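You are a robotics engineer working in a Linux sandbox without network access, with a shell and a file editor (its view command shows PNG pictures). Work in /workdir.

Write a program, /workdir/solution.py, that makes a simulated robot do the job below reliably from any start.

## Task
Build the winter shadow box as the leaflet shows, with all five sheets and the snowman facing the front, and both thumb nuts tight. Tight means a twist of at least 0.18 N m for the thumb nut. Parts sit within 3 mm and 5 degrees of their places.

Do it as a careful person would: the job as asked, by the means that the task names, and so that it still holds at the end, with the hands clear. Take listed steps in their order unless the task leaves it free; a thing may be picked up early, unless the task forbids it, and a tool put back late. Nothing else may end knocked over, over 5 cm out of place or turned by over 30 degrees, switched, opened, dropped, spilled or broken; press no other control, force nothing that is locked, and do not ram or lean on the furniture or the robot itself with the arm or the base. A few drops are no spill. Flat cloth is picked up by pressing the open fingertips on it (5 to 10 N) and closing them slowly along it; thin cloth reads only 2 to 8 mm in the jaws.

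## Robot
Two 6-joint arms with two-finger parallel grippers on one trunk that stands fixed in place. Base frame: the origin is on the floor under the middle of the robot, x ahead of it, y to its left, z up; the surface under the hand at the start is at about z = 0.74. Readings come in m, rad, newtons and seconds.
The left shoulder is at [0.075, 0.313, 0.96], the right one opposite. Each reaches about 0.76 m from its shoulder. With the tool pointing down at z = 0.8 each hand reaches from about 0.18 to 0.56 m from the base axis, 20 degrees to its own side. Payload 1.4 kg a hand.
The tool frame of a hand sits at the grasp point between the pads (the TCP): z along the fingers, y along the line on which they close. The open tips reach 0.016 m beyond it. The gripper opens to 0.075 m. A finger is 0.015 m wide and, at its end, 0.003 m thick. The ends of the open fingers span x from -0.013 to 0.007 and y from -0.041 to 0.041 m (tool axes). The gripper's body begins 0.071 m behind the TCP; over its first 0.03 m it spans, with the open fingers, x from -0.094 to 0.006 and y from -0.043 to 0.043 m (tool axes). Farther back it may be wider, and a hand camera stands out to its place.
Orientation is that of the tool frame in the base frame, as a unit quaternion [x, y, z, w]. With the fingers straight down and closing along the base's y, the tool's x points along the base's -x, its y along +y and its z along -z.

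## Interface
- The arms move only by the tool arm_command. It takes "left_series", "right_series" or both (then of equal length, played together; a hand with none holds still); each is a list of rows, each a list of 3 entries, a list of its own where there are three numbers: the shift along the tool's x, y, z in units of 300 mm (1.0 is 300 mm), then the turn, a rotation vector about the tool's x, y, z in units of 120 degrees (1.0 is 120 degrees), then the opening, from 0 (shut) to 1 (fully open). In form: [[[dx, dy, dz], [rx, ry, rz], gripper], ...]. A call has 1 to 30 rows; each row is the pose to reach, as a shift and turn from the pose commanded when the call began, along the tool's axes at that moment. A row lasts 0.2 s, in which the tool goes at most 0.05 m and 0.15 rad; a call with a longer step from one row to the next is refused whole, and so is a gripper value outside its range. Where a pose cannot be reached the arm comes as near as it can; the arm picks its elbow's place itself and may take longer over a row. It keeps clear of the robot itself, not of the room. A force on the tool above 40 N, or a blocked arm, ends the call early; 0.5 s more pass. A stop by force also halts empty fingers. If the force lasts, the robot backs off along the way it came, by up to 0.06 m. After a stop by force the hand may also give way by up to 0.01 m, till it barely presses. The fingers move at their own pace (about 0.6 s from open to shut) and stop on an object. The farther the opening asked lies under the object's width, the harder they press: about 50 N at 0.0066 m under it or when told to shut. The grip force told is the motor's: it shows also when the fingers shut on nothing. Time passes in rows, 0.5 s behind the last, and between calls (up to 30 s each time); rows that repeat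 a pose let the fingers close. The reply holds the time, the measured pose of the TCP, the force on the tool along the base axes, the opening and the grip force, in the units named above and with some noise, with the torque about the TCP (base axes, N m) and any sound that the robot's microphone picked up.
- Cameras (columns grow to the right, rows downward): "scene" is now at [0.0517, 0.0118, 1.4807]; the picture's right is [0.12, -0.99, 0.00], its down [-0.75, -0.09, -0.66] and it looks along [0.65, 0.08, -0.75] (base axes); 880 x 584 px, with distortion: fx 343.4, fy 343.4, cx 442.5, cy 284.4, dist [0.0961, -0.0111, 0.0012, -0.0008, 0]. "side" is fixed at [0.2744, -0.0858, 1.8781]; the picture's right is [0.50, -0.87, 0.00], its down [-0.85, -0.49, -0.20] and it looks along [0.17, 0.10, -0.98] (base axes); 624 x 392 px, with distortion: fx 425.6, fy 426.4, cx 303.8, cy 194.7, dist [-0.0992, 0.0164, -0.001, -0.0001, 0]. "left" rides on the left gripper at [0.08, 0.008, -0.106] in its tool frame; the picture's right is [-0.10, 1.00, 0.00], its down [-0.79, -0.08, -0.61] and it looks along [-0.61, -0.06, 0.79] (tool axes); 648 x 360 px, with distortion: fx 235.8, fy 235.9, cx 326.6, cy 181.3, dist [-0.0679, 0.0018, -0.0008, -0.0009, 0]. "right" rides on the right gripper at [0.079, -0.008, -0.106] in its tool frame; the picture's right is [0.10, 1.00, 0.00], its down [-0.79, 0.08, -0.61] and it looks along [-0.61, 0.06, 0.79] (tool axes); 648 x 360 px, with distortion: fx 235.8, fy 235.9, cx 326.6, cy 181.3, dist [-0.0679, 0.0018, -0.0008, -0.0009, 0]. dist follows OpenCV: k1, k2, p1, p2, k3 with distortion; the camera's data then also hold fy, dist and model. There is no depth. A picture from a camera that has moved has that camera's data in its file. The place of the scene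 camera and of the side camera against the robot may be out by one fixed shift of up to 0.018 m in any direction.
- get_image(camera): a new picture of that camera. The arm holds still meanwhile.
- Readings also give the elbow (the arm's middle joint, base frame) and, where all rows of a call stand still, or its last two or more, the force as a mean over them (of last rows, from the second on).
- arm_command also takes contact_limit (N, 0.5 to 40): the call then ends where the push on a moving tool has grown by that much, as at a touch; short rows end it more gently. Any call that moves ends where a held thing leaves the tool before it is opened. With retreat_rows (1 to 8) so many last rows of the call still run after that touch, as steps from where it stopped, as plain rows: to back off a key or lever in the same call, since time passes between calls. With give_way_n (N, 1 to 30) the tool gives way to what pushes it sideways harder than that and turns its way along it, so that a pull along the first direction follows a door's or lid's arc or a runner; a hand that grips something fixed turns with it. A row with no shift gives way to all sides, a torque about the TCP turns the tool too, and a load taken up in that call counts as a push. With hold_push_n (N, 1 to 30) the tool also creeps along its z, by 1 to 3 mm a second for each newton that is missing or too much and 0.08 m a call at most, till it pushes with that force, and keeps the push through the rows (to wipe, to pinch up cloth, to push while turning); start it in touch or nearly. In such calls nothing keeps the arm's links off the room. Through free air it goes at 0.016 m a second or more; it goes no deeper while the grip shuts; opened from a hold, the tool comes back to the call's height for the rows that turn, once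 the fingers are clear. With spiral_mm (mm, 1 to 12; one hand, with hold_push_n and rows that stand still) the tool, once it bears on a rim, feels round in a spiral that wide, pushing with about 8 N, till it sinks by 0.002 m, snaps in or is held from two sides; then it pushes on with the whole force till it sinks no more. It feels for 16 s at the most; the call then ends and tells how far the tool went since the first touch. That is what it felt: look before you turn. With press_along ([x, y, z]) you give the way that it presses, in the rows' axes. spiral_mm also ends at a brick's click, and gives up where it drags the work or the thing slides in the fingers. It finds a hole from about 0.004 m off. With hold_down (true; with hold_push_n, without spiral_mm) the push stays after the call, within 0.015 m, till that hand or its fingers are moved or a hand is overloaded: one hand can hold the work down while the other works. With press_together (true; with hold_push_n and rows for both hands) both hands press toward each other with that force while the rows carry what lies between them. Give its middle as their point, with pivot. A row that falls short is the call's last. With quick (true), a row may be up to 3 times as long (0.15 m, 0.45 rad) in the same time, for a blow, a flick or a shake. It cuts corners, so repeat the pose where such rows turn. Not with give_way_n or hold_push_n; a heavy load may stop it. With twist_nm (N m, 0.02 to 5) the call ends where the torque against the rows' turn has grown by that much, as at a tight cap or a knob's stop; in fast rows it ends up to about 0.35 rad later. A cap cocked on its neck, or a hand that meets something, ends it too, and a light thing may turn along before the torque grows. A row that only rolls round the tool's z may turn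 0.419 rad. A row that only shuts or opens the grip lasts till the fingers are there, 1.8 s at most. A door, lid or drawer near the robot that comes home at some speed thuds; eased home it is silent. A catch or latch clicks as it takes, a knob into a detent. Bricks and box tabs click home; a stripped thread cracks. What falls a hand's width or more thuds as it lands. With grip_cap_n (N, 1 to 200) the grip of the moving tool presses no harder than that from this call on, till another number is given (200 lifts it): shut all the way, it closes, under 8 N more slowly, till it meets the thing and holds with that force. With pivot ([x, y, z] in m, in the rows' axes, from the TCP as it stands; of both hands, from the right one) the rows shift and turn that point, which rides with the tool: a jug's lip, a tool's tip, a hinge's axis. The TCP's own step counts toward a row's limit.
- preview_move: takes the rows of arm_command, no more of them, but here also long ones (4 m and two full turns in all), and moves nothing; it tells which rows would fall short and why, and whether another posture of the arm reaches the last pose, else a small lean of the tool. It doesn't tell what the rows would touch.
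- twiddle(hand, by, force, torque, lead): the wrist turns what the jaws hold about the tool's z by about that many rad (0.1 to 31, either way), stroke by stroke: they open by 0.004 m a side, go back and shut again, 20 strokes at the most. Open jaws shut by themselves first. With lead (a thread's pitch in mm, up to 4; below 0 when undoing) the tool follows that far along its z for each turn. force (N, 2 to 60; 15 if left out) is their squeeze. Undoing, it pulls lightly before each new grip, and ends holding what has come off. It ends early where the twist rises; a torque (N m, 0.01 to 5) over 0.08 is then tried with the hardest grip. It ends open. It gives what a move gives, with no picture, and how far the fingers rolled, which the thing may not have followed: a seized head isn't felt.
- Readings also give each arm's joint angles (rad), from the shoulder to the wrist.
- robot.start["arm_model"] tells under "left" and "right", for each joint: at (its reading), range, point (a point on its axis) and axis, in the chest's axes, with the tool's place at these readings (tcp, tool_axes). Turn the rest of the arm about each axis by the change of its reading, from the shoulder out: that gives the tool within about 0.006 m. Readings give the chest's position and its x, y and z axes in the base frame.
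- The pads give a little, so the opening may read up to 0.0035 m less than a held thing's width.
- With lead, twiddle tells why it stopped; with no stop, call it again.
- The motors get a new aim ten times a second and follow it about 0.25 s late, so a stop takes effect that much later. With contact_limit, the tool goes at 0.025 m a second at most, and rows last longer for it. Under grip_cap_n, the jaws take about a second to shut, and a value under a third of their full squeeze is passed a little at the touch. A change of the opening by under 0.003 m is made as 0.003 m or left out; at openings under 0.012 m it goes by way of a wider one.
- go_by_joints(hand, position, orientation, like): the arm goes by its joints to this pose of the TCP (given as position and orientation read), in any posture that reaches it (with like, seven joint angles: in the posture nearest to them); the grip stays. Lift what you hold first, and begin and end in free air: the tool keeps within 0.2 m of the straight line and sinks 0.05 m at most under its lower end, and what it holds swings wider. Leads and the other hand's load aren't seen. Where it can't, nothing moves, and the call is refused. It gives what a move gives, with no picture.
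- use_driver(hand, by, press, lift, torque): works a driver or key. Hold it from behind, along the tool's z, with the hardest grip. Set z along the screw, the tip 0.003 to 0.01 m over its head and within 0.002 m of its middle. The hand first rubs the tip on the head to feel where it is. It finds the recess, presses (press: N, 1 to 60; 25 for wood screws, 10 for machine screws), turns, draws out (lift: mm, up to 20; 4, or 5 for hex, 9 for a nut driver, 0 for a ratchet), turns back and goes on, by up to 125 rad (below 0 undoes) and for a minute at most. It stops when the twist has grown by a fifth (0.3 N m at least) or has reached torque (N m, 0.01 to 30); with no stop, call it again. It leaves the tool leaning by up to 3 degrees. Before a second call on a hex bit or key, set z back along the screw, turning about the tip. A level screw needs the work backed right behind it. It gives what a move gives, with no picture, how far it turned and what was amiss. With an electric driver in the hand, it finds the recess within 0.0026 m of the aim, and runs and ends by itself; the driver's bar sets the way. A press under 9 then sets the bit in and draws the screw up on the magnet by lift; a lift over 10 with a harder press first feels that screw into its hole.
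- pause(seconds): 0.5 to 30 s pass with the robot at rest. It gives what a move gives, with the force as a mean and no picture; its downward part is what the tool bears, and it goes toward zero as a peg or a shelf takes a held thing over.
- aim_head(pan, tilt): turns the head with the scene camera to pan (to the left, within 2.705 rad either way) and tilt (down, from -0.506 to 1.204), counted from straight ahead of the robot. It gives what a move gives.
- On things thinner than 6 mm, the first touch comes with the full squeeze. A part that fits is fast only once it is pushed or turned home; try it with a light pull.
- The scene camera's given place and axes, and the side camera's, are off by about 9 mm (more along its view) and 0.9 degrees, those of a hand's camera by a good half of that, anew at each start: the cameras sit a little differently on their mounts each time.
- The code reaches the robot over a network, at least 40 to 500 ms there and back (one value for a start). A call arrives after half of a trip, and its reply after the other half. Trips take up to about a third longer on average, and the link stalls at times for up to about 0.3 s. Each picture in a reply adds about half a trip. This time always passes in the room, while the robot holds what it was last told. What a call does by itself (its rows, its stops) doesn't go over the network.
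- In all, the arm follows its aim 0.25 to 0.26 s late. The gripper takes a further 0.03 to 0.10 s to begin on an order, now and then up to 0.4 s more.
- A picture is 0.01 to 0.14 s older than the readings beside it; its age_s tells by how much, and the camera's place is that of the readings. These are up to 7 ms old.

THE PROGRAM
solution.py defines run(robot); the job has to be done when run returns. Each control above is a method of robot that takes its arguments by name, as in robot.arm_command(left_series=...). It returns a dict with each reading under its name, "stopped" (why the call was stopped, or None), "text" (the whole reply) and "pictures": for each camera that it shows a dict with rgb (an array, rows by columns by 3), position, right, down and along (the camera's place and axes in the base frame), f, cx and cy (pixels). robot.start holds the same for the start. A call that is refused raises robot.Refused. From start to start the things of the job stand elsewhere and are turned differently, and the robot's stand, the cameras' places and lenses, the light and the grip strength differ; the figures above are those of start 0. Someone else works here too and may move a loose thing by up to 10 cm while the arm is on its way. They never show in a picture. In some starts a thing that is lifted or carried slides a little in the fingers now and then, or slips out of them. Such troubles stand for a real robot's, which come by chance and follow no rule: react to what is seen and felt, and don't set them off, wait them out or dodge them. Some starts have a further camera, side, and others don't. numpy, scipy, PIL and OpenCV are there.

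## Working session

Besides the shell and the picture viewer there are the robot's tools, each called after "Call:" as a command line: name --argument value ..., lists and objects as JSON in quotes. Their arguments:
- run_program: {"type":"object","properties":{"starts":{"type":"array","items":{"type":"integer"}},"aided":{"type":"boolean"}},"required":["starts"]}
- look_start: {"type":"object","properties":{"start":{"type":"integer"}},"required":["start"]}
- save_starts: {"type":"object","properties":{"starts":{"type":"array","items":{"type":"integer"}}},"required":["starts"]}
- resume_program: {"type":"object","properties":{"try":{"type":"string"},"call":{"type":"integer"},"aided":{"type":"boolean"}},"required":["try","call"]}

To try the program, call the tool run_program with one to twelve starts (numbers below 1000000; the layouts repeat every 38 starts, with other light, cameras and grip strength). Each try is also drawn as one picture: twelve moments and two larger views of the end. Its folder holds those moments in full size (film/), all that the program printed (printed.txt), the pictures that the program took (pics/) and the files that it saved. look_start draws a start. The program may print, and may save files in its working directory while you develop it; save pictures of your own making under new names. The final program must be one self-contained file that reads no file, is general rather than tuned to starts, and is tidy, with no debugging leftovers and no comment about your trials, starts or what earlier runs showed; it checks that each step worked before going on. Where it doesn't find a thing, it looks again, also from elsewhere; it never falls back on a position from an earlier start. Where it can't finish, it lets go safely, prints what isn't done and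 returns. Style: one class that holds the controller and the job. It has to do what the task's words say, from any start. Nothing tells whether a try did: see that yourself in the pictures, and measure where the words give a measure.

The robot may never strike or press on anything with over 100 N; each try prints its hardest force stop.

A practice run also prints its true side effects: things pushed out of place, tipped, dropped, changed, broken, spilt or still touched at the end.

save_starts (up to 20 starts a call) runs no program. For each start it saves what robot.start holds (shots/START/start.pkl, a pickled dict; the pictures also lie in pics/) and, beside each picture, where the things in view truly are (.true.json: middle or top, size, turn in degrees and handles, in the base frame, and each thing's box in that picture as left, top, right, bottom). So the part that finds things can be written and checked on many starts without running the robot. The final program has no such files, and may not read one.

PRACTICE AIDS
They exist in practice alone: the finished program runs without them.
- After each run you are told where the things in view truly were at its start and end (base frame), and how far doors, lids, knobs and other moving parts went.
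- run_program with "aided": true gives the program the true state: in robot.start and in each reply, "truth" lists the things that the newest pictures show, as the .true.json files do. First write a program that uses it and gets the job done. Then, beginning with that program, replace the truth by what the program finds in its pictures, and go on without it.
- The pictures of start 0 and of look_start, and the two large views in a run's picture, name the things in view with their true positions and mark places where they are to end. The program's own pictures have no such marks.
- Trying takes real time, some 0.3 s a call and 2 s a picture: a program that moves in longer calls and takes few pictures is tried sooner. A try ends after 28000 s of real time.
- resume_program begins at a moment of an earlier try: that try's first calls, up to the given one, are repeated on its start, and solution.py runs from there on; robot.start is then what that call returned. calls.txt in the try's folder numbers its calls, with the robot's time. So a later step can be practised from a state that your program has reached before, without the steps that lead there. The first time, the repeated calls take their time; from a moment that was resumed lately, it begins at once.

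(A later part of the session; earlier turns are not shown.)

Call:
run_program --starts '[212,213,214,215,216,217,218,219,220,221,222,223]' --aided true

```text
start 212: the program ran to its end; ended at 1495 s after 710 calls; force stops 0; side effects: none; picture: runs/052_start212/film.png
truly, at the start (base frame, m): night sky sheet middle [0.532, 0.223, 0.799], turned -90.0 degrees; village sheet middle [0.667, 0.223, 0.799], turned -90.0 degrees; fir wood sheet middle [0.487, 0.223, 0.799], turned -90.0 degrees; snowdrift sheet middle [0.622, 0.223, 0.799], turned -90.0 degrees; front arch sheet middle [0.577, 0.223, 0.799], turned -90.0 degrees; shadow box roof middle [0.64, -0.32, 0.764], turned -59.0 degrees; wooden snowman figure middle [0.477, -0.162, 0.778], turned -151.0 degrees; wooden fir figure middle [0.392, -0.367, 0.752], turned 36.0 degrees; thumb nut middle [0.522, -0.152, 0.755], turned 90.0 degrees; thumb nut middle [0.487, -0.212, 0.755], turned 90.0 degrees
truly, at the end (base frame, m): night sky sheet middle [0.619, -0.009, 0.811], turned -90.0 degrees; village sheet middle [0.598, -0.009, 0.811], turned -90.0 degrees; fir wood sheet middle [0.579, -0.009, 0.811], turned -90.0 degrees; snowdrift sheet middle [0.558, -0.009, 0.811], turned -90.0 degrees; front arch sheet middle [0.538, -0.009, 0.811], turned -90.0 degrees; shadow box roof middle [0.58, -0.008, 0.877], turned -90.0 degrees; wooden snowman figure middle [0.504, 0.031, 0.79], turned -89.0 degrees; wooden fir figure middle [0.504, -0.054, 0.791], turned -174.0 degrees; thumb nut middle [0.579, -0.087, 0.877], turned 139.0 degrees; thumb nut middle [0.578, 0.07, 0.877], turned 85.0 degrees
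The shadow box is built and both nuts are tight.
=== end call 710 clock 1495.3 cpu 107

start 213: the program ran to its end; ended at 1575 s after 695 calls; force stops 0; side effects: none; picture: runs/052_start213/film.png
truly, at the start (base frame, m): night sky sheet middle [0.482, 0.173, 0.799], turned -90.0 degrees; village sheet middle [0.617, 0.173, 0.799], turned -90.0 degrees; fir wood sheet middle [0.437, 0.173, 0.799], turned -90.0 degrees; snowdrift sheet middle [0.572, 0.173, 0.799], turned -90.0 degrees; front arch sheet middle [0.527, 0.173, 0.799], turned -90.0 degrees; shadow box roof middle [0.596, -0.332, 0.764], turned -77.0 degrees; wooden snowman figure middle [0.492, -0.343, 0.778], turned -82.0 degrees; wooden fir figure middle [0.352, -0.035, 0.753], turned -102.0 degrees; thumb nut middle [0.467, -0.268, 0.755], turned 164.0 degrees; thumb nut middle [0.439, -0.314, 0.755], turned 93.0 degrees; shadow box frame middle [0.513, -0.062, 0.815], turned -90.0 degrees; shadow box board middle [0.527, -0.062, 0.751], turned -90.0 degrees
truly, at the end (base frame, m): night sky sheet middle [0.569, -0.063, 0.811], turned -90.0 degrees; village sheet middle [0.549, -0.063, 0.811], turned -90.0 degrees; fir wood sheet middle [0.529, -0.062, 0.811], turned -90.0 degrees; snowdrift sheet middle [0.509, -0.062, 0.811], turned -90.0 degrees; front arch sheet middle [0.49, -0.063, 0.811], turned -90.0 degrees; shadow box roof middle [0.53, -0.062, 0.877], turned -91.0 degrees; wooden snowman figure middle [0.455, -0.022, 0.79], turned -90.0 degrees; wooden fir figure middle [0.455, -0.107, 0.791], turned -41.0 degrees; thumb nut middle [0.53, -0.141, 0.877], turned 163.0 degrees; thumb nut middle [0.53, 0.016, 0.877], turned 78.0 degrees
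The shadow box is built and both nuts are tight.
=== end call 695 clock 1574.9 cpu 96

start 214: the program ran to its end; ended at 1324 s after 635 calls; force stops 0; side effects: none; picture: runs/052_start214/film.png
truly, at the start (base frame, m): night sky sheet middle [0.532, 0.223, 0.799], turned -90.0 degrees; village sheet middle [0.667, 0.223, 0.799], turned -90.0 degrees; fir wood sheet middle [0.487, 0.223, 0.799], turned -90.0 degrees; snowdrift sheet middle [0.622, 0.223, 0.799], turned -90.0 degrees; front arch sheet middle [0.577, 0.223, 0.799], turned -90.0 degrees; shadow box roof middle [0.635, -0.24, 0.764], turned -90.0 degrees; wooden snowman figure middle [0.527, -0.386, 0.769], turned 62.0 degrees; wooden fir figure middle [0.385, -0.199, 0.752], turned -116.0 degrees; thumb nut middle [0.533, -0.163, 0.755], turned -91.0 degrees; thumb nut middle [0.487, -0.212, 0.755], turned 90.0 degrees
truly, at the end (base frame, m): night sky sheet middle [0.621, -0.011, 0.811], turned -90.0 degrees; village sheet middle [0.601, -0.011, 0.811], turned -90.0 degrees; fir wood sheet middle [0.582, -0.011, 0.811], turned -90.0 degrees; snowdrift sheet middle [0.561, -0.01, 0.811], turned -90.0 degrees; front arch sheet middle [0.542, -0.011, 0.811], turned -90.0 degrees; shadow box roof middle [0.58, -0.011, 0.877], turned -90.0 degrees; wooden snowman figure middle [0.507, 0.03, 0.79], turned -90.0 degrees; wooden fir figure middle [0.507, -0.055, 0.791], turned 129.0 degrees; thumb nut middle [0.581, -0.089, 0.877], turned -85.0 degrees; thumb nut middle [0.581, 0.068, 0.877], turned 61.0 degrees
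The shadow box is built and both nuts are tight.
=== end call 635 clock 1324.0 cpu 88

start 215: the program ran to its end; ended at 1435 s after 683 calls; force stops 0; side effects: none; picture: runs/052_start215/film.png
truly, at the start (base frame, m): night sky sheet middle [0.482, 0.273, 0.799], turned -90.0 degrees; village sheet middle [0.617, 0.273, 0.799], turned -90.0 degrees; fir wood sheet middle [0.437, 0.273, 0.799], turned -90.0 degrees; snowdrift sheet middle [0.572, 0.273, 0.799], turned -90.0 degrees; front arch sheet middle [0.527, 0.273, 0.799], turned -90.0 degrees; shadow box roof middle [0.593, -0.268, 0.764], turned -106.0 degrees; wooden snowman figure middle [0.408, -0.381, 0.752], turned -177.0 degrees; wooden fir figure middle [0.335, -0.201, 0.753], turned -40.0 degrees; thumb nut middle [0.472, -0.081, 0.755], turned 104.0 degrees; thumb nut middle [0.437, -0.162, 0.755], turned 90.0 degrees
truly, at the end (base frame, m): night sky sheet middle [0.572, 0.038, 0.811], turned -90.0 degrees; village sheet middle [0.552, 0.038, 0.811], turned -90.0 degrees; fir wood sheet middle [0.532, 0.038, 0.811], turned -90.0 degrees; snowdrift sheet middle [0.512, 0.038, 0.811], turned -90.0 degrees; front arch sheet middle [0.491, 0.039, 0.811], turned -90.0 degrees; shadow box roof middle [0.531, 0.038, 0.877], turned -90.0 degrees; wooden snowman figure middle [0.457, 0.078, 0.79], turned -90.0 degrees; wooden fir figure middle [0.457, -0.007, 0.791], turned -6.0 degrees; thumb nut middle [0.531, -0.041, 0.877], turned -87.0 degrees; thumb nut middle [0.532, 0.116, 0.877], turned 99.0 degrees
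The shadow box is built and both nuts are tight.
=== end call 683 clock 1434.8 cpu 103

start 216: the program ran to its end; ended at 1364 s after 642 calls; force stops 0; side effects: none; picture: runs/052_start216/film.png
truly, at the start (base frame, m): night sky sheet middle [0.482, 0.373, 0.799], turned -90.0 degrees; village sheet middle [0.617, 0.373, 0.799], turned -90.0 degrees; fir wood sheet middle [0.437, 0.373, 0.799], turned -90.0 degrees; snowdrift sheet middle [0.572, 0.373, 0.799], turned -90.0 degrees; front arch sheet middle [0.527, 0.373, 0.799], turned -90.0 degrees; shadow box roof middle [0.585, -0.09, 0.764], turned -90.0 degrees; wooden snowman figure middle [0.461, -0.22, 0.778], turned -41.0 degrees; wooden fir figure middle [0.382, 0.037, 0.77], turned 159.0 degrees; thumb nut middle [0.461, -0.034, 0.755], turned -51.0 degrees; thumb nut middle [0.418, -0.105, 0.755], turned -71.0 degrees
truly, at the end (base frame, m): night sky sheet middle [0.575, 0.139, 0.811], turned -90.0 degrees; village sheet middle [0.556, 0.139, 0.811], turned -90.0 degrees; fir wood sheet middle [0.536, 0.139, 0.811], turned -90.0 degrees; snowdrift sheet middle [0.516, 0.139, 0.811], turned -90.0 degrees; front arch sheet middle [0.496, 0.139, 0.811], turned -90.0 degrees; shadow box roof middle [0.536, 0.139, 0.877], turned -90.0 degrees; wooden snowman figure middle [0.461, 0.179, 0.79], turned -89.0 degrees; wooden fir figure middle [0.461, 0.094, 0.791], turned -139.0 degrees; thumb nut middle [0.536, 0.218, 0.877], turned -50.0 degrees; thumb nut middle [0.536, 0.061, 0.877], turned -108.0 degrees
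The shadow box is built and both nuts are tight.
=== end call 642 clock 1363.7 cpu 112

start 217: the program ran to its end; ended at 1465 s after 740 calls; force stops 0; side effects: none; picture: runs/052_start217/film.png
truly, at the start (base frame, m): night sky sheet middle [0.482, 0.323, 0.799], turned -90.0 degrees; village sheet middle [0.617, 0.323, 0.799], turned -90.0 degrees; fir wood sheet middle [0.437, 0.323, 0.799], turned -90.0 degrees; snowdrift sheet middle [0.572, 0.323, 0.799], turned -90.0 degrees; front arch sheet middle [0.527, 0.323, 0.799], turned -90.0 degrees; shadow box roof middle [0.573, -0.221, 0.764], turned 102.0 degrees; wooden snowman figure middle [0.429, -0.031, 0.778], turned 69.0 degrees; wooden fir figure middle [0.418, -0.286, 0.77], turned 169.0 degrees; thumb nut middle [0.472, -0.052, 0.755], turned 90.0 degrees; thumb nut middle [0.45, -0.15, 0.755], turned 76.0 degrees; shadow box frame middle [0.513, 0.088, 0.815], turned -90.0 degrees; shadow box board middle [0.527, 0.088, 0.751], turned -90.0 degrees
truly, at the end (base frame, m): night sky sheet middle [0.568, 0.089, 0.811], turned -90.0 degrees; village sheet middle [0.548, 0.089, 0.811], turned -90.0 degrees; fir wood sheet middle [0.528, 0.09, 0.811], turned -90.0 degrees; snowdrift sheet middle [0.508, 0.089, 0.811], turned -90.0 degrees; front arch sheet middle [0.488, 0.09, 0.811], turned -90.0 degrees; shadow box roof middle [0.528, 0.089, 0.877], turned 90.0 degrees; wooden snowman figure middle [0.454, 0.129, 0.79], turned -88.0 degrees; wooden fir figure middle [0.454, 0.045, 0.791], turned -173.0 degrees; thumb nut middle [0.528, 0.168, 0.877], turned 84.0 degrees; thumb nut middle [0.528, 0.011, 0.877], turned 48.0 degrees
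The shadow box is built and both nuts are tight.
=== end call 740 clock 1465.0 cpu 103

start 218: the program ran to its end; ended at 1334 s after 593 calls; force stops 0; side effects: none; picture: runs/052_start218/film.png
truly, at the start (base frame, m): night sky sheet middle [0.482, 0.273, 0.799], turned -90.0 degrees; village sheet middle [0.617, 0.273, 0.799], turned -90.0 degrees; fir wood sheet middle [0.437, 0.273, 0.799], turned -90.0 degrees; snowdrift sheet middle [0.572, 0.273, 0.799], turned -90.0 degrees; front arch sheet middle [0.527, 0.273, 0.799], turned -90.0 degrees; shadow box roof middle [0.6, -0.211, 0.764], turned -72.0 degrees; wooden snowman figure middle [0.467, -0.263, 0.778], turned 9.0 degrees; wooden fir figure middle [0.426, -0.215, 0.779], turned 47.0 degrees; thumb nut middle [0.472, -0.102, 0.755], turned 90.0 degrees; thumb nut middle [0.421, -0.121, 0.755], turned -63.0 degrees; shadow box frame middle [0.513, 0.038, 0.815], turned -90.0 degrees; shadow box board middle [0.527, 0.038, 0.751], turned -90.0 degrees
truly, at the end (base frame, m): night sky sheet middle [0.567, 0.034, 0.811], turned -91.0 degrees; village sheet middle [0.547, 0.034, 0.811], turned -90.0 degrees; fir wood sheet middle [0.528, 0.034, 0.811], turned -90.0 degrees; snowdrift sheet middle [0.507, 0.036, 0.811], turned -91.0 degrees; front arch sheet middle [0.487, 0.036, 0.811], turned -91.0 degrees; shadow box roof middle [0.528, 0.034, 0.877], turned -91.0 degrees; wooden snowman figure middle [0.453, 0.075, 0.79], turned -90.0 degrees; wooden fir figure middle [0.452, -0.009, 0.791], turned 107.0 degrees; thumb nut middle [0.527, -0.044, 0.877], turned -152.0 degrees; thumb nut middle [0.528, 0.113, 0.877], turned -66.0 degrees
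The shadow box is built and both nuts are tight.
=== end call 593 clock 1333.5 cpu 82

start 219: the program ran to its end; ended at 1697 s after 825 calls; force stops 0; side effects: none; picture: runs/052_start219/film.png
truly, at the start (base frame, m): night sky sheet middle [0.532, 0.223, 0.799], turned -90.0 degrees; village sheet middle [0.667, 0.223, 0.799], turned -90.0 degrees; fir wood sheet middle [0.487, 0.223, 0.799], turned -90.0 degrees; snowdrift sheet middle [0.622, 0.223, 0.799], turned -90.0 degrees; front arch sheet middle [0.577, 0.223, 0.799], turned -90.0 degrees; shadow box roof middle [0.635, -0.24, 0.764], turned -90.0 degrees; wooden snowman figure middle [0.389, -0.252, 0.752], turned 61.0 degrees; wooden fir figure middle [0.461, -0.157, 0.779], turned -149.0 degrees; thumb nut middle [0.516, -0.167, 0.755], turned 135.0 degrees; thumb nut middle [0.487, -0.212, 0.755], turned 90.0 degrees; shadow box frame middle [0.563, -0.012, 0.815], turned -90.0 degrees; shadow box board middle [0.577, -0.012, 0.751], turned -90.0 degrees
truly, at the end (base frame, m): night sky sheet middle [0.622, -0.016, 0.811], turned -90.0 degrees; village sheet middle [0.603, -0.015, 0.811], turned -90.0 degrees; fir wood sheet middle [0.583, -0.016, 0.811], turned -90.0 degrees; snowdrift sheet middle [0.563, -0.015, 0.811], turned -90.0 degrees; front arch sheet middle [0.543, -0.015, 0.811], turned -90.0 degrees; shadow box roof middle [0.582, -0.016, 0.877], turned -90.0 degrees; wooden snowman figure middle [0.508, 0.025, 0.79], turned -91.0 degrees; wooden fir figure middle [0.509, -0.059, 0.791], turned -46.0 degrees; thumb nut middle [0.582, -0.094, 0.877], turned 132.0 degrees; thumb nut middle [0.583, 0.063, 0.877], turned 90.0 degrees
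DBG stop stopped in row 15 (right hand): the held thing left the tool; the commanded pose is now the measured 
Starting over: the snowman has slipped out of the fingers
Starting over: the front arch has slipped out of the fingers
The shadow box is built and both nuts are tight.
=== end call 825 clock 1696.5 cpu 144

start 220: the program ran to its end; ended at 1725 s after 795 calls; force stops 2, the hardest at 40 N; side effects: none; picture: runs/052_start220/film.png
truly, at the start (base frame, m): night sky sheet middle [0.482, 0.323, 0.799], turned -90.0 degrees; village sheet middle [0.617, 0.323, 0.799], turned -90.0 degrees; fir wood sheet middle [0.437, 0.323, 0.799], turned -90.0 degrees; snowdrift sheet middle [0.572, 0.323, 0.799], turned -90.0 degrees; front arch sheet middle [0.527, 0.323, 0.799], turned -90.0 degrees; shadow box roof middle [0.585, -0.14, 0.764], turned -90.0 degrees; wooden snowman figure middle [0.334, -0.172, 0.752], turned -83.0 degrees; wooden fir figure middle [0.479, -0.1, 0.779], turned 173.0 degrees; thumb nut middle [0.472, -0.028, 0.755], turned -4.0 degrees; thumb nut middle [0.455, -0.154, 0.755], turned 58.0 degrees
truly, at the end (base frame, m): night sky sheet middle [0.569, 0.089, 0.811], turned -90.0 degrees; village sheet middle [0.549, 0.089, 0.811], turned -90.0 degrees; fir wood sheet middle [0.529, 0.089, 0.811], turned -90.0 degrees; snowdrift sheet middle [0.508, 0.089, 0.811], turned -90.0 degrees; front arch sheet middle [0.489, 0.088, 0.811], turned -90.0 degrees; shadow box roof middle [0.528, 0.089, 0.877], turned -90.0 degrees; wooden snowman figure middle [0.455, 0.128, 0.79], turned -90.0 degrees; wooden fir figure middle [0.454, 0.044, 0.791], turned -110.0 degrees; thumb nut middle [0.529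, 0.167, 0.877], turned -16.0 degrees; thumb nut middle [0.529, 0.01, 0.877], turned 53.0 degrees
DBG stop stopped in row 1 (right hand): the force on the tool passed its limit at 40 N (the readings are from 
DBG stop stopped in row 4 (right hand): the force on the tool passed its limit at 40 N (the readings are from 
The shadow box is built and both nuts are tight.
=== end call 795 clock 1724.5 cpu 176

start 221: the program ran to its end; ended at 1518 s after 646 calls; force stops 0; side effects: none; picture: runs/052_start221/film.png
truly, at the start (base frame, m): night sky sheet middle [0.532, 0.223, 0.799], turned -90.0 degrees; village sheet middle [0.667, 0.223, 0.799], turned -90.0 degrees; fir wood sheet middle [0.487, 0.223, 0.799], turned -90.0 degrees; snowdrift sheet middle [0.622, 0.223, 0.799], turned -90.0 degrees; front arch sheet middle [0.577, 0.223, 0.799], turned -90.0 degrees; shadow box roof middle [0.635, -0.24, 0.764], turned -90.0 degrees; wooden snowman figure middle [0.467, -0.386, 0.769], turned 159.0 degrees; wooden fir figure middle [0.371, -0.027, 0.752], turned 139.0 degrees; thumb nut middle [0.522, -0.152, 0.755], turned 90.0 degrees; thumb nut middle [0.47, -0.187, 0.755], turned 174.0 degrees; shadow box frame middle [0.563, -0.012, 0.815], turned -90.0 degrees; shadow box board middle [0.577, -0.012, 0.751], turned -90.0 degrees
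truly, at the end (base frame, m): night sky sheet middle [0.617, -0.011, 0.811], turned -90.0 degrees; village sheet middle [0.597, -0.012, 0.811], turned -90.0 degrees; fir wood sheet middle [0.577, -0.012, 0.811], turned -90.0 degrees; snowdrift sheet middle [0.557, -0.012, 0.811], turned -90.0 degrees; front arch sheet middle [0.537, -0.011, 0.811], turned -90.0 degrees; shadow box roof middle [0.577, -0.012, 0.877], turned -90.0 degrees; wooden snowman figure middle [0.503, 0.028, 0.79], turned -90.0 degrees; wooden fir figure middle [0.503, -0.057, 0.791], turned -153.0 degrees; thumb nut middle [0.578, 0.067, 0.877], turned 35.0 degrees; thumb nut middle [0.577, -0.09, 0.877], turned 129.0 degrees
The shadow box is built and both nuts are tight.
=== end call 646 clock 1518.3 cpu 91

start 222: the program ran to its end; ended at 1430 s after 629 calls; force stops 0; side effects: none; picture: runs/052_start222/film.png
truly, at the start (base frame, m): night sky sheet middle [0.482, 0.373, 0.799], turned -90.0 degrees; village sheet middle [0.617, 0.373, 0.799], turned -90.0 degrees; fir wood sheet middle [0.437, 0.373, 0.799], turned -90.0 degrees; snowdrift sheet middle [0.572, 0.373, 0.799], turned -90.0 degrees; front arch sheet middle [0.527, 0.373, 0.799], turned -90.0 degrees; shadow box roof middle [0.585, -0.09, 0.764], turned -90.0 degrees; wooden snowman figure middle [0.485, -0.154, 0.778], turned -177.0 degrees; wooden fir figure middle [0.323, -0.101, 0.752], turned 93.0 degrees; thumb nut middle [0.485, -0.043, 0.755], turned -23.0 degrees; thumb nut middle [0.437, -0.062, 0.755], turned 90.0 degrees
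truly, at the end (base frame, m): night sky sheet middle [0.569, 0.139, 0.811], turned -90.0 degrees; village sheet middle [0.549, 0.138, 0.811], turned -90.0 degrees; fir wood sheet middle [0.53, 0.139, 0.811], turned -90.0 degrees; snowdrift sheet middle [0.51, 0.138, 0.811], turned -90.0 degrees; front arch sheet middle [0.49, 0.138, 0.811], turned -90.0 degrees; shadow box roof middle [0.529, 0.138, 0.877], turned -90.0 degrees; wooden snowman figure middle [0.455, 0.179, 0.79], turned -88.0 degrees; wooden fir figure middle [0.455, 0.094, 0.791], turned 107.0 degrees; thumb nut middle [0.53, 0.061, 0.877], turned -40.0 degrees; thumb nut middle [0.529, 0.218, 0.877], turned 109.0 degrees; shadow box frame middle [0.51, 0.139, 0.815], turned -90.0 degrees
The shadow box is built and both nuts are tight.
=== end call 629 clock 1429.7 cpu 94

start 223: the program ran to its end; ended at 1432 s after 612 calls; force stops 0; side effects: none; picture: runs/052_start223/film.png
truly, at the start (base frame, m): night sky sheet middle [0.482, 0.323, 0.799], turned -90.0 degrees; village sheet middle [0.617, 0.323, 0.799], turned -90.0 degrees; fir wood sheet middle [0.437, 0.323, 0.799], turned -90.0 degrees; snowdrift sheet middle [0.572, 0.323, 0.799], turned -90.0 degrees; front arch sheet middle [0.527, 0.323, 0.799], turned -90.0 degrees; shadow box roof middle [0.57, -0.251, 0.764], turned -60.0 degrees; wooden snowman figure middle [0.382, -0.071, 0.769], turned 69.0 degrees; wooden fir figure middle [0.419, -0.18, 0.779], turned -67.0 degrees; thumb nut middle [0.472, -0.052, 0.755], turned 90.0 degrees; thumb nut middle [0.435, -0.129, 0.755], turned 67.0 degrees; shadow box frame middle [0.513, 0.088, 0.815], turned -90.0 degrees; shadow box board middle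 [0.527, 0.088, 0.751], turned -90.0 degrees
truly, at the end (base frame, m): night sky sheet middle [0.571, 0.086, 0.811], turned -90.0 degrees; village sheet middle [0.552, 0.086, 0.811], turned -90.0 degrees; fir wood sheet middle [0.532, 0.086, 0.811], turned -90.0 degrees; snowdrift sheet middle [0.512, 0.086, 0.811], turned -90.0 degrees; front arch sheet middle [0.433, 0.129, 0.761], turned -70.0 degrees; shadow box roof middle [0.531, 0.087, 0.877], turned -90.0 degrees; wooden snowman figure middle [0.457, 0.126, 0.79], turned -90.0 degrees; wooden fir figure middle [0.457, 0.041, 0.791], turned 22.0 degrees; thumb nut middle [0.47, -0.053, 0.755], turned 90.0 degrees; thumb nut middle [0.433, -0.13, 0.755], turned 67.0 degrees
DBG stop stopped in row 16 (left hand): the held thing left the tool; the commanded pose is now the measured o
Starting over: the front arch has slipped out of the fingers
Starting over: the front arch sheet stands neither in the rails nor in its slot
Starting over: the front arch sheet stands neither in the rails nor in its slot
Starting over: the front arch sheet stands neither in the rails nor in its slot
Starting over: the front arch sheet stands neither in the rails nor in its slot
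Starting over: the roof is nowhere to be seen
Starting over: the roof is nowhere to be seen
Starting over: the roof is nowhere to be seen
Starting over: the roof is nowhere to be seen
Starting over: the roof is nowhere to be seen
build failed: giving up the step: fit roof roof
Not done: roof, first nut, second nut
=== end call 612 clock 1431.8 cpu 177
```

```bash
cd /workdir && awk '/=== snowdrift/{f=1} f' runs/052_start223/log.txt | grep -a -v -E "sight|^  |Traceback|run_path" | sed -E 's/DBG //g; s/d2 [0-9]+ //' | head -64 | cut -c1-170
```

```text
=== snowdrift call 267 clock 629.4 cpu 74
sits front arch [ 34. 235. -12.] TRUE [ 1. -1.  0.] yaw -180 vs -0.0 tilt 0 vs 0
plan front arch 0.64 left 0.022 [-20.   0.  21.] yaw -90 pitch 25 yaw -90 pitch 25
[270 p70] refit front arch 0.96 68 [ 0.3 -1.   0.1] TRUE [ 0.5  0.  -0.1] yaw -180 vs 0.1 tilt 0 vs 0
approach [-0.7  0.3 -1. ]
[272 p71] refit front arch 0.91 68 [0.9 0.2 0.9] TRUE [-0.5 -0.1 -0.9] yaw -180 vs 0.1 tilt 0 vs 0
approach [0.  0.6 0.5]
at grasp [-0.4 -0.   0.7  0.4 -0.2 -3.9]
gripped 0.003 [-0.2  0.2  1.1 -1.1 -0.  -3.2]
stop stopped in row 16 (left hand): the held thing left the tool; the commanded pose is now the measured one []
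Starting over: the front arch has slipped out of the fingers
refit front arch 0.54 101 [-0.  -0.  -0.1] TRUE [ -5.  -27.9  66.8] yaw -171 vs 0.1 tilt 35 vs 0
refit front arch 0.76 62 [0.  0.2 0.2] TRUE [-22.1 -10.7  61.2] yaw -152 vs -0.1 tilt 58 vs 5
refit front arch 0.8 46 [-0.1  0.  -0. ] TRUE [   1.4 -215.2   74.4] yaw -152 vs -0.0 tilt 58 vs 5
refit front arch 0.9 48 [0.1 0.1 0.1] TRUE [  -3.8 -260.5   74.1] yaw -152 vs 0.3 tilt 58 vs 4
refit front arch 0.76 67 [ 0.1  0.  -0. ] TRUE [ -42.2 -276.1   74.6] yaw -152 vs 0.0 tilt 58 vs 4
refit front arch 0.85 48 [ 0.  -0.2 -0.2] TRUE [ -48.8 -257.8   74.4] yaw -152 vs 0.1 tilt 58 vs 4
refit front arch 0.85 62 [ 0.1 -0.  -0. ] TRUE [  49.3 -216.2   75.4] yaw -152 vs -0.0 tilt 58 vs 5
refit front arch 0.77 48 [ 0.2 -0.1 -0.1] TRUE [  40.7 -256.    74. ] yaw -152 vs 0.2 tilt 58 vs 5
refit front arch 0.85 46 [ 0.1  0.  -0.6] TRUE [ -89.  -215.9   75.4] yaw -152 vs 0.0 tilt 58 vs 5
refit front arch 0.81 70 [-0.1 -0.  -0. ] TRUE [ -94.1 -229.7   74.7] yaw -152 vs -0.1 tilt 58 vs 5
refit front arch 0.76 68 [-0.   0.  -0.1] TRUE [-132.3 -245.2   75.5] yaw -152 vs -0.1 tilt 58 vs 6
refit front arch 0.74 47 [-0.  -0.  -0.1] TRUE [-138.  -260.7   74.7] yaw -152 vs -0.2 tilt 58 vs 4
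Starting over: the front arch sheet stands neither in the rails nor in its slot
refit front arch 0.81 63 [ 0.  -0.  -0.1] TRUE [-131.3 -200.    74.8] yaw -152 vs -0.1 tilt 58 vs 4
refit front arch 0.82 76 [-0.2  0.1  0.2] TRUE [-137.8 -199.2   72.2] yaw -152 vs -0.2 tilt 58 vs 4
refit front arch 0.78 45 [-0.   0.  -0.3] TRUE [ -86.5 -216.1   74.6] yaw -152 vs -0.0 tilt 58 vs 4
refit front arch 0.77 48 [ 0.1  0.  -0. ] TRUE [ -94.3 -260.1   74.2] yaw -152 vs -0.0 tilt 58 vs 5
refit front arch 0.72 95 [ 0.1 -0.  -0.1] TRUE [ -47.2 -199.8   74.6] yaw -152 vs 0.0 tilt 58 vs 1
refit front arch 0.86 49 [ 0.1 -0.1 -0.1] TRUE [ -49.1 -256.6   73.9] yaw -152 vs 0.0 tilt 58 vs 4
refit front arch 0.78 46 [-0.  -0.  -0.2] TRUE [   1.4 -215.4   74.7] yaw -152 vs 0.0 tilt 58 vs 5
refit front arch 0.81 47 [-0.6 -0.3 -0.2] TRUE [  -3.6 -260.4   74.2] yaw -152 vs -0.3 tilt 58 vs 1
refit front arch 0.83 54 [-0.1 -0.   0.2] TRUE [  48.5 -216.    72.7] yaw -152 vs -0.0 tilt 58 vs 4
refit front arch 0.81 48 [ 0.1 -0.2 -0.2] TRUE [  41.1 -256.7   74.2] yaw -152 vs 0.2 tilt 58 vs 4
refit front arch 0.49 107 [ 0.1 -0.1 -0. ] TRUE [-18.7  48.4  62.9] yaw -152 vs 0.4 tilt 58 vs 0
refit front arch 0.72 53 [-0.5 -0.1 -0.2] TRUE [-21.9 -39.2  62.4] yaw -152 vs -0.1 tilt 58 vs 6
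Starting over: the front arch sheet stands neither in the rails nor in its slot
refit front arch 0.44 111 [ 0.3 -0.  -0. ] TRUE [-15.7 -24.9  61.2] yaw -152 vs 0.1 tilt 58 vs 0
refit front arch 0.74 39 [-0.  -0.1 -0.1] TRUE [-12.7 -41.1  62.4] yaw -152 vs -0.0 tilt 58 vs 5
refit front arch 0.81 72 [ 0.1 -0.   0.1] TRUE [   1.7 -272.7   72.1] yaw -152 vs -0.1 tilt 58 vs 6
refit front arch 0.82 45 [0.1 0.2 0.2] TRUE [  -7.1 -277.7   74.1] yaw -152 vs -0.5 tilt 58 vs 5
refit front arch 0.86 59 [-0.1  0.  -0.1] TRUE [ -40.7 -215.6   76.4] yaw -152 vs -0.2 tilt 58 vs 5
refit front arch 0.88 49 [-0.  -0.1 -0.1] TRUE [ -48.6 -256.8   74.3] yaw -152 vs 0.3 tilt 58 vs 4
refit front arch 0.76 70 [-0.  -0.   0.1] TRUE [  50.4 -274.8   72. ] yaw -152 vs 0.2 tilt 58 vs 5
refit front arch 0.75 48 [ 0.1 -0.1 -0.1] TRUE [  40.9 -257.6   74.2] yaw -152 vs 0.2 tilt 58 vs 5
refit front arch 0.71 56 [ 0.1 -0.1 -0.1] TRUE [ -89.2 -199.8   76.4] yaw -152 vs 0.1 tilt 58 vs 5
refit front arch 0.85 71 [-0.   0.   0.1] TRUE [ -94.2 -230.5   73.4] yaw -152 vs -0.2 tilt 58 vs 5
refit front arch 0.77 62 [ 0.2 -0.1 -0.2] TRUE [-131.4 -201.8   75.8] yaw -152 vs -0.1 tilt 58 vs 5
refit front arch 0.78 69 [ 0.2 -0.  -0.3] TRUE [-139.7 -229.5   78.6] yaw -152 vs -0.1 tilt 58 vs 5
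Starting over: the front arch sheet stands neither in the rails nor in its slot
refit front arch 0.7 64 [ 0.  -0.  -0.1] TRUE [-131.3 -214.6   74.2] yaw -152 vs -0.1 tilt 58 vs 4
refit front arch 0.89 44 [-0.1 -0.  -0.1] TRUE [-138.3 -275.1   74.6] yaw -152 vs -0.2 tilt 58 vs 5
refit front arch 0.68 102 [-0. -0.  0.] TRUE [ -92.2 -216.    74.3] yaw -152 vs 0.2 tilt 58 vs 1
refit front arch 0.91 43 [-0.1 -0.2 -0.2] TRUE [ -94.1 -277.6   74.8] yaw -152 vs 0.0 tilt 58 vs 5
refit front arch 0.87 45 [ 0.2  0.  -0.3] TRUE [ -43.8 -215.5   75.1] yaw -152 vs 0.2 tilt 58 vs 5
refit front arch 0.87 70 [ 0.1 -0.1 -0.3] TRUE [ -50.5 -229.2   78.9] yaw -152 vs 0.2 tilt 58 vs 6
refit front arch 0.82 51 [ 0.  -0.   0.1] TRUE [   2.9 -215.6   73.6] yaw -152 vs -0.1 tilt 58 vs 4
refit front arch 0.82 45 [0.1 0.  0.1] TRUE [  -7.1 -273.6   73.9] yaw -152 vs -0.4 tilt 58 vs 5
refit front arch 0.78 50 [ 0.3  0.3 -1.6] TRUE [  49.  -230.2   76. ] yaw -152 vs -0.2 tilt 58 vs 5
refit front arch 0.87 69 [ 0.4 -0.8 -7.1] TRUE [  38.7 -228.9   83.4] yaw -152 vs 0.3 tilt 58 vs 6
refit front arch 0.47 100 [ 0.3  0.3 -0.3] TRUE [-15.5 -26.4  63.2] yaw -152 vs -0.2 tilt 58 vs 1
refit front arch 0.69 72 [-0.  -0.   0.1] TRUE [-22.   34.4  61.8] yaw -152 vs 0.1 tilt 58 vs 5
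Starting over: the front arch sheet stands neither in the rails nor in its slot
refit front arch 0.51 115 [ 0.6 -0.5 -1.1] TRUE [ -7.9 -38.1  63.7] yaw -152 vs 0.1 tilt 59 vs 4
```

View /workdir/runs/052_start223/film.png

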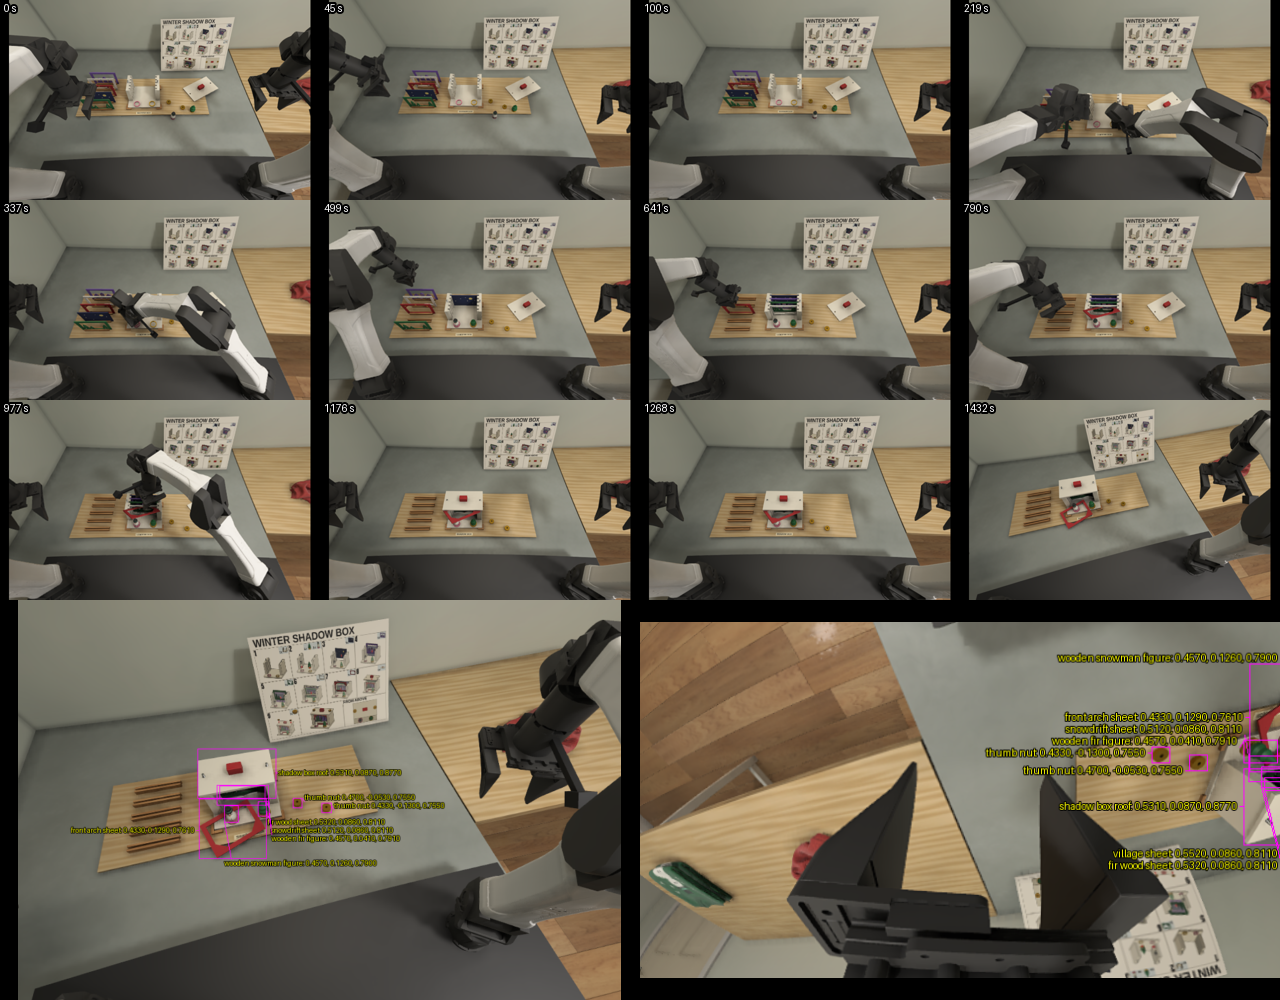

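```bash
cd /workdir && awk '/=== snowdrift/{f=1} f' runs/052_start223/log.txt | grep -a -v -E "sight|^  |Traceback|run_path" | sed -E 's/DBG //g; s/d2 [0-9]+ //' | sed -n '65,100p' | cut -c1-150; echo ----219; grep -a -B3 -A7 "slipped out" runs/052_start219/log.txt | grep -a -v -E "sight|^  |Traceback|run_path" | sed -E 's/DBG //g; s/d2 [0-9]+ //' | cut -c1-150 | head -24; echo ---220;  grep -a -B9 -A4 "DBG stop" runs/052_start220/log.txt | sed -E 's/DBG //g; s/d2 [0-9]+ //' | cut -c1-190
```

```text
refit front arch 0.69 42 [-0. -0.  0.] TRUE [-22.1   5.   61.9] yaw -152 vs -0.1 tilt 59 vs 5
sits front arch [ 3.6 -0.1  0. ] TRUE [-22.2   5.1  62.2] yaw -152 vs -0.1 tilt 59 vs 5

=== front arch call 434 clock 990.5 cpu 144
sits roof [  42.1 -339.4 -113.9] TRUE [ 1.9  0.4 -0.1] yaw -149 vs 30.7 tilt 0 vs 0
plan roof 0.41 right 0.052 [ 20.   0. 123.] yaw 30 pitch 25 yaw 0 pitch 25
[437 p122] refit roof 0.91 138 [1.4 1.  1.1] TRUE [ 0.5 -0.6 -1.1] yaw -149 vs 30.9 tilt 0 vs 0
approach [1.7 1.1 2.2]
[439 p123] refit roof 0.85 135 [-0.8 -0.7  1.3] TRUE [ 0.3 -0.7 -1.3] yaw -149 vs 30.9 tilt 0 vs 0
approach [ 0.6  0.  -0.8]
at grasp [ 0.2  0.3 -1.   0.8  1.   4.7]
gripped 0.0354 [-0.3  0.  -0.8  1.5 -1.2  3.5]
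held roof  0.82 114 [-1.4 -0.1  1.7  2.  -2.   0.2] TRUE [ 1.   0.9 -0.9] yaw -180 vs 0.0 tilt 1 vs 1
hover [-0.2 -0.6 20.4 -6.3 -0.1  0.8]
lowered [-0.5  0.3  8.1  2.1  2.  -1.3]
lowered [-0.4 -0.3  7.7  5.6 -5.7  6.4]
lowered [ 0.1 -0.7  3.4 -1.1 -3.1  5.2]
lowered [ 1.   0.5  0.4  0.8 -5.   6.1]
refit roof 0.43 133 [-1.2 -0.6  1.9] TRUE [ 1.6 -0.1 -0.1] yaw -180 vs -1.1 tilt 5 vs 1
refit roof 0.49 140 [-1.4 -1.   0.8] TRUE [1.8 0.4 1.1] yaw -180 vs 0.3 tilt 5 vs 1
sits roof [1.8 0.8 2.2] TRUE [ 0.4 -0.7  1.8] yaw -180 vs 0.2 tilt 5 vs 1
refit roof 0.43 134 [-0.4 -0.4  2. ] TRUE [ 0.8 -0.4 -0.2] yaw -180 vs -0.7 tilt 5 vs 1
refit roof 0.43 140 [-0.9 -1.2 -0.3] TRUE [1.3 0.5 2.1] yaw -180 vs 0.4 tilt 5 vs 1
plan roof 0.16 left 0.052 [ 20.  -0. 123.] yaw -0 pitch 15 yaw 0 pitch 14
[474 p129] refit roof 0.45 131 [0.6 1.2 1.6] TRUE [-0.2 -1.9  0.2] yaw -180 vs 0.0 tilt 5 vs 1
find roof scene [(0.79, 1.0, 0.2, False), (0.53, 0.52, 0.48, False)]
find roof scene [(0.65, 0.45, 0.49, False), (1.0, 0.78, 0.11, False)]
find roof right []
find roof right []
find roof right [(0.9, 0.44, 0.2, False)]
find roof left [(0.7, 0.53, 0.44, False), (0.98, 0.82, 0.14, False)]
find roof left [(0.57, 0.54, 0.3, False), (0.87, 0.54, 0.17, False), (0.46, 0.71, 0.12, False)]
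Starting over: the roof is nowhere to be seen

During handling of the above exception, another exception occurred:

----219
gripped 0.0241 [ 0.6  0.6 -0.6  2.9  3.2  3. ]
[156 p43] held snowman resting 0.84 116 [-2.1  0.4  0.7  2.8 10.1  0.5] TRUE [-4.1 -2.3 -0.3] yaw -161 vs -160.5 tilt 0 vs 1
stop stopped in row 15 (right hand): the held thing left the tool; the commanded pose is now the measured one []
Starting over: the snowman has slipped out of the fingers
--
find snowman scene [(0.83, 0.74, 1.0, True)]
refit snowman 0.57 176 [ 0.3  2.1 -0.8] TRUE [-1.   0.5 -3. ] yaw -136 vs 24.4 tilt 112 vs 96
sits snowman [-47.  -65.2   2.8] TRUE [-0.7  0.7 -3.8] yaw -136 vs 24.4 tilt 112 vs 96
plan snowman 0.19 right 0.044 [ -81.7 -254.4   23.8] yaw 33 pitch 0 yaw 61 pitch 0
[168 p46] refit snowman 0.64 162 [ 1.1 -0.4 -0.7] TRUE [-1.9  1.1 -3.2] yaw -136 vs 24.2 tilt 112 vs 96
--
approach [-1.2 -0.1 -1. ]
at grasp [-0.3  1.1 -0.9 -4.  -1.7  0.1]
gripped 0.0032 [-0.4  1.  -0.3 -4.3 -1.9 -0.4]
Starting over: the front arch has slipped out of the fingers
--
refit front arch 0.79 105 [ 0.   0.  -0.2] TRUE [ 1.6 -1.4  0.7] yaw -180 vs -0.0 tilt 0 vs 2
sits front arch [ 32.5 235.6 -12. ] TRUE [ 2.1 -1.7  0. ] yaw -180 vs -0.0 tilt 0 vs 2
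plan front arch 1.14 left 0.022 [-20.   0.  21.] yaw -91 pitch 15 yaw -90 pitch 15
[429 p103] refit front arch 0.99 71 [ 1.8 -0.9  0.1] TRUE [ 1.2 -0.8 -0.1] yaw -180 vs -0.2 tilt 0 vs 0
approach [-0.8  0.8  0.6]
[431 p104] refit front arch 0.93 71 [ 0.2 -0.9  0.2] TRUE [ 1.3  0.1 -0.2] yaw -180 vs -0.1 tilt 0 vs 0
---220
[92 p30] sight left 0.0 0.9 341 [ 0.3 -0.4  0.1 -2.4 -0.2 -4.1]
[95 p31] sight right 0.0 0.88 320 [ 0.5  0.   0.2 -1.4 -0.8 -4. ]
walls [(0.0229, array([ -0.9,   0.2,   0.8, -19.7,  -6.3, -15.5])), (0.0232, array([-2.6, -0.7,  0. ,  9.4, -6.8, 14.7]))]
haul 0 0.0 [[-0.0, 0.0, 0.0], [-0.0, 0.0, 0.0]] [[-3.5, 0.0, -2.0], [-3.5, 0.0, -2.0]]
haul 2 0.17 [[0.0, -0.4, 1.7], [-0.7, -1.8, 1.1]] [[-3.6, -0.1, -2.0], [-3.6, -0.1, -2.0]]
haul 4 0.34 [[-1.2, -0.6, 1.4], [-1.8, -1.9, 1.3]] [[-3.5, -0.1, -2.0], [-3.6, -0.3, -2.0]]
haul 6 0.52 [[-0.3, -0.4, 1.6], [-0.9, -1.6, 1.2]] [[-3.6, -0.1, -2.0], [-3.9, -0.5, -2.0]]
haul 8 0.71 [[1.5, -0.1, 1.5], [0.4, -1.1, 1.3]] [[-3.6, -0.2, -2.0], [-3.9, -0.7, -2.0]]
haul 10 0.89 [[0.6, 0.0, 1.3], [0.1, -0.7, 1.3]] [[-3.4, -0.2, -2.0], [-3.9, -0.8, -2.0]]
stop None ["left hand out of reach, approached as far as the arm can: row 5 (row 5: the arm would meet the robot's body; short by 0.004 m and 0.017 rad)"]
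[121 p32] sight left 0.15 0.83 616 [ 0.3 -1.   0.3  0.2 -2.1  7.6]
[123 p33] sight left 0.15 0.9 522 [-0.4  0.4  0.   0.  -1.3 -1.3]
[126 p34] sight right 0.15 0.83 657 [ 0.5 -0.3 -0.4  0.3 -0.9 -5. ]
[128 p35] sight right 0.15 0.9 538 [-0.6 -0.2 -0.8 -1.  -1.8  0.5]
--
plan first nut 1.78 right 0.044 [ -36. -160.    9.] yaw 60 pitch 47 yaw 48 pitch 47
[356 p87] refit first nut 0.94 68 [0.4 1.7 0.4] TRUE [ 1.1 -2.3 -0.9] yaw -93 vs -8.3 tilt 0 vs 0
approach [-1.7  1.1 -0.4]
[358 p88] refit first nut 0.8 71 [-0.4 -0.5  0.4] TRUE [ 1.1 -2.5 -0.9] yaw -93 vs -8.3 tilt 0 vs 0
approach [ 0.5  2.7 -1.6]
approach [-0.4  0.  -4.6]
approach [ 0.8  2.3 -1.3]
approach [ 0.4  2.1 -0.5]
at grasp [ 1.  -0.6 -1.8  1.5  5.9  7.9]
stop stopped in row 1 (right hand): the force on the tool passed its limit at 40 N (the readings are from after the stop); the commanded pose is now the measured one []
gripped 0.0354 [ -3.4  -2.6   4.4   6.4 -16.    4.6]
[370 p89] sight scene 0.07 0.9 691 [  0.6   7.1  21.5  11.1 -16.6  -6.8]
find first nut scene []
[373 p90] sight scene 0.07 0.9 719 [  3.    6.3  22.2   7.5 -21.   -6.3]
--
[376 p91] sight right 0.0 0.92 52 [ -0.6   1.3   2.   13.5 -11.4   4.3]
refit first nut 0.92 60 [ 1.3  2.4 -0.8] TRUE [-0.4 -2.3  0.3] yaw -93 vs -0.3 tilt 0 vs 0
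plan first nut 2.36 right 0.044 [ -36. -160.    9.] yaw 60 pitch 47 yaw 40 pitch 47
[379 p92] refit first nut 0.94 68 [-0.1  2.1  0.3] TRUE [ 0.2 -4.  -0.8] yaw -93 vs -0.3 tilt 0 vs 0
approach [-1.  -0.6  2.2]
[381 p93] refit first nut 0.83 71 [-0.3 -0.9  0.7] TRUE [ 0.1 -3.8 -1.2] yaw -93 vs -0.3 tilt 0 vs 0
approach [ 0.5  2.1 -3.2]
approach [ 2.   3.3 -1.3]
approach [ 0.9  2.2 -2.3]
stop stopped in row 4 (right hand): the force on the tool passed its limit at 40 N (the readings are from after the stop); the commanded pose is now the measured one []
approach [ 0.1  1.2 -4.6]
at grasp [-2.6 -0.5 -4.   0.1  4.7  1.6]
gripped 0.0 [-2.6 -0.5 -4.   0.1  4.7  1.6]
[393 p94] sight scene 0.07 0.89 691 [  1.1   7.4  21.2  11.8 -17.2  -5.7]
--
stroke True [-0.11, -0.14, 0.09] [2.7, -1.1, 0.6] 0.0238 [1.1 2.  1.9]
stroke True [-0.15, -0.17, 0.05] [3.0, 0.3, 1.2] 0.0238 [-0.2  1.2  2.4]
stroke True [-0.13, -0.25, 0.07] [2.5, -0.5, 1.3] 0.0238 [1.4 1.  2.3]
stroke True [-0.12, -0.28, 0.07] [2.7, -0.4, 0.3] 0.0238 [1.5 0.9 2.4]
stroke True [-0.12, -0.26, 0.06] [1.3, 0.2, -0.8] 0.0238 [1.1 1.2 3. ]
stroke True [-0.12, -0.28, 0.05] [1.4, 0.0, 1.1] 0.0238 [0.3 1.2 2.3]
stroke True [-0.05, -0.27, 0.06] [2.5, -0.4, -0.2] 0.0238 [0.8 1.  2.6]
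stroke True [-0.07, -0.23, 0.06] [2.4, -1.3, 0.0] 0.0238 [0.2 1.  2.8]
stroke True [-0.03, -0.22, 0.04] [2.9, -1.7, 0.0] 0.0238 [0.8 1.  2.8]
stop stopped in row 13 (left hand): the torque grew by the amount asked; the commanded pose is now the measured one []
stroke False [-0.07, -0.03, 0.03] [-1.0, 0.1, -0.3] 0.0238 [-2.9 -0.5  1.3]
torques [0.0, 0.36, 0.37, 0.44, 0.47]
[582 p115] sight right 0.0 0.92 90 [ 1.3  0.8 -0.6  4.8 -3.7 -3.4]
refit roof 0.87 117 [-0.6  0.   0.7] TRUE [ 0.6 -0.6 -1.7] yaw -180 vs -0.1 tilt 0 vs 0
--
stroke True [-0.3, -0.2, 0.03] [1.9, -2.1, -0.6] 0.0237 [-2.3  0.4  3.2]
stroke True [-0.24, -0.13, 0.04] [3.4, -3.7, 0.5] 0.0237 [-1.6  0.5  3.5]
stroke True [-0.23, -0.13, 0.09] [2.7, -2.6, 2.5] 0.0237 [-2.2  0.4  3.8]
stroke True [-0.18, -0.06, 0.07] [3.8, -2.2, 1.9] 0.0237 [-2.2  0.5  3.4]
stroke True [-0.23, -0.12, 0.02] [2.4, -3.7, 0.1] 0.0237 [-2.   0.7  3.4]
stroke True [-0.21, -0.1, 0.04] [3.8, -3.0, 1.7] 0.0237 [-2.   0.5  3.7]
stroke True [-0.2, -0.16, 0.07] [1.7, -2.5, 0.7] 0.0237 [-2.2  0.5  3.9]
stroke True [-0.27, -0.12, 0.05] [2.5, -2.1, 1.7] 0.0237 [-1.3  0.6  4.1]
stroke True [-0.25, -0.08, 0.06] [1.6, -2.2, 1.1] 0.0237 [-1.4  0.3  3.7]
stop stopped in row 13 (left hand): the torque grew by the amount asked; the commanded pose is now the measured one []
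stroke False [0.0, 0.01, 0.02] [0.3, 0.6, -0.3] 0.0237 [-1.   3.2  2.4]
torques [0.0, 0.33, 0.39, 0.44, 0.49]
[749 p135] sight right 0.0 0.86 76 [ 0.6  0.6 -0.3  3.   2.8  5.5]
refit roof 0.88 102 [-0.5  0.1  0.2] TRUE [-0.1  0.4 -1.2] yaw -180 vs -0.5 tilt 0 vs 0
```

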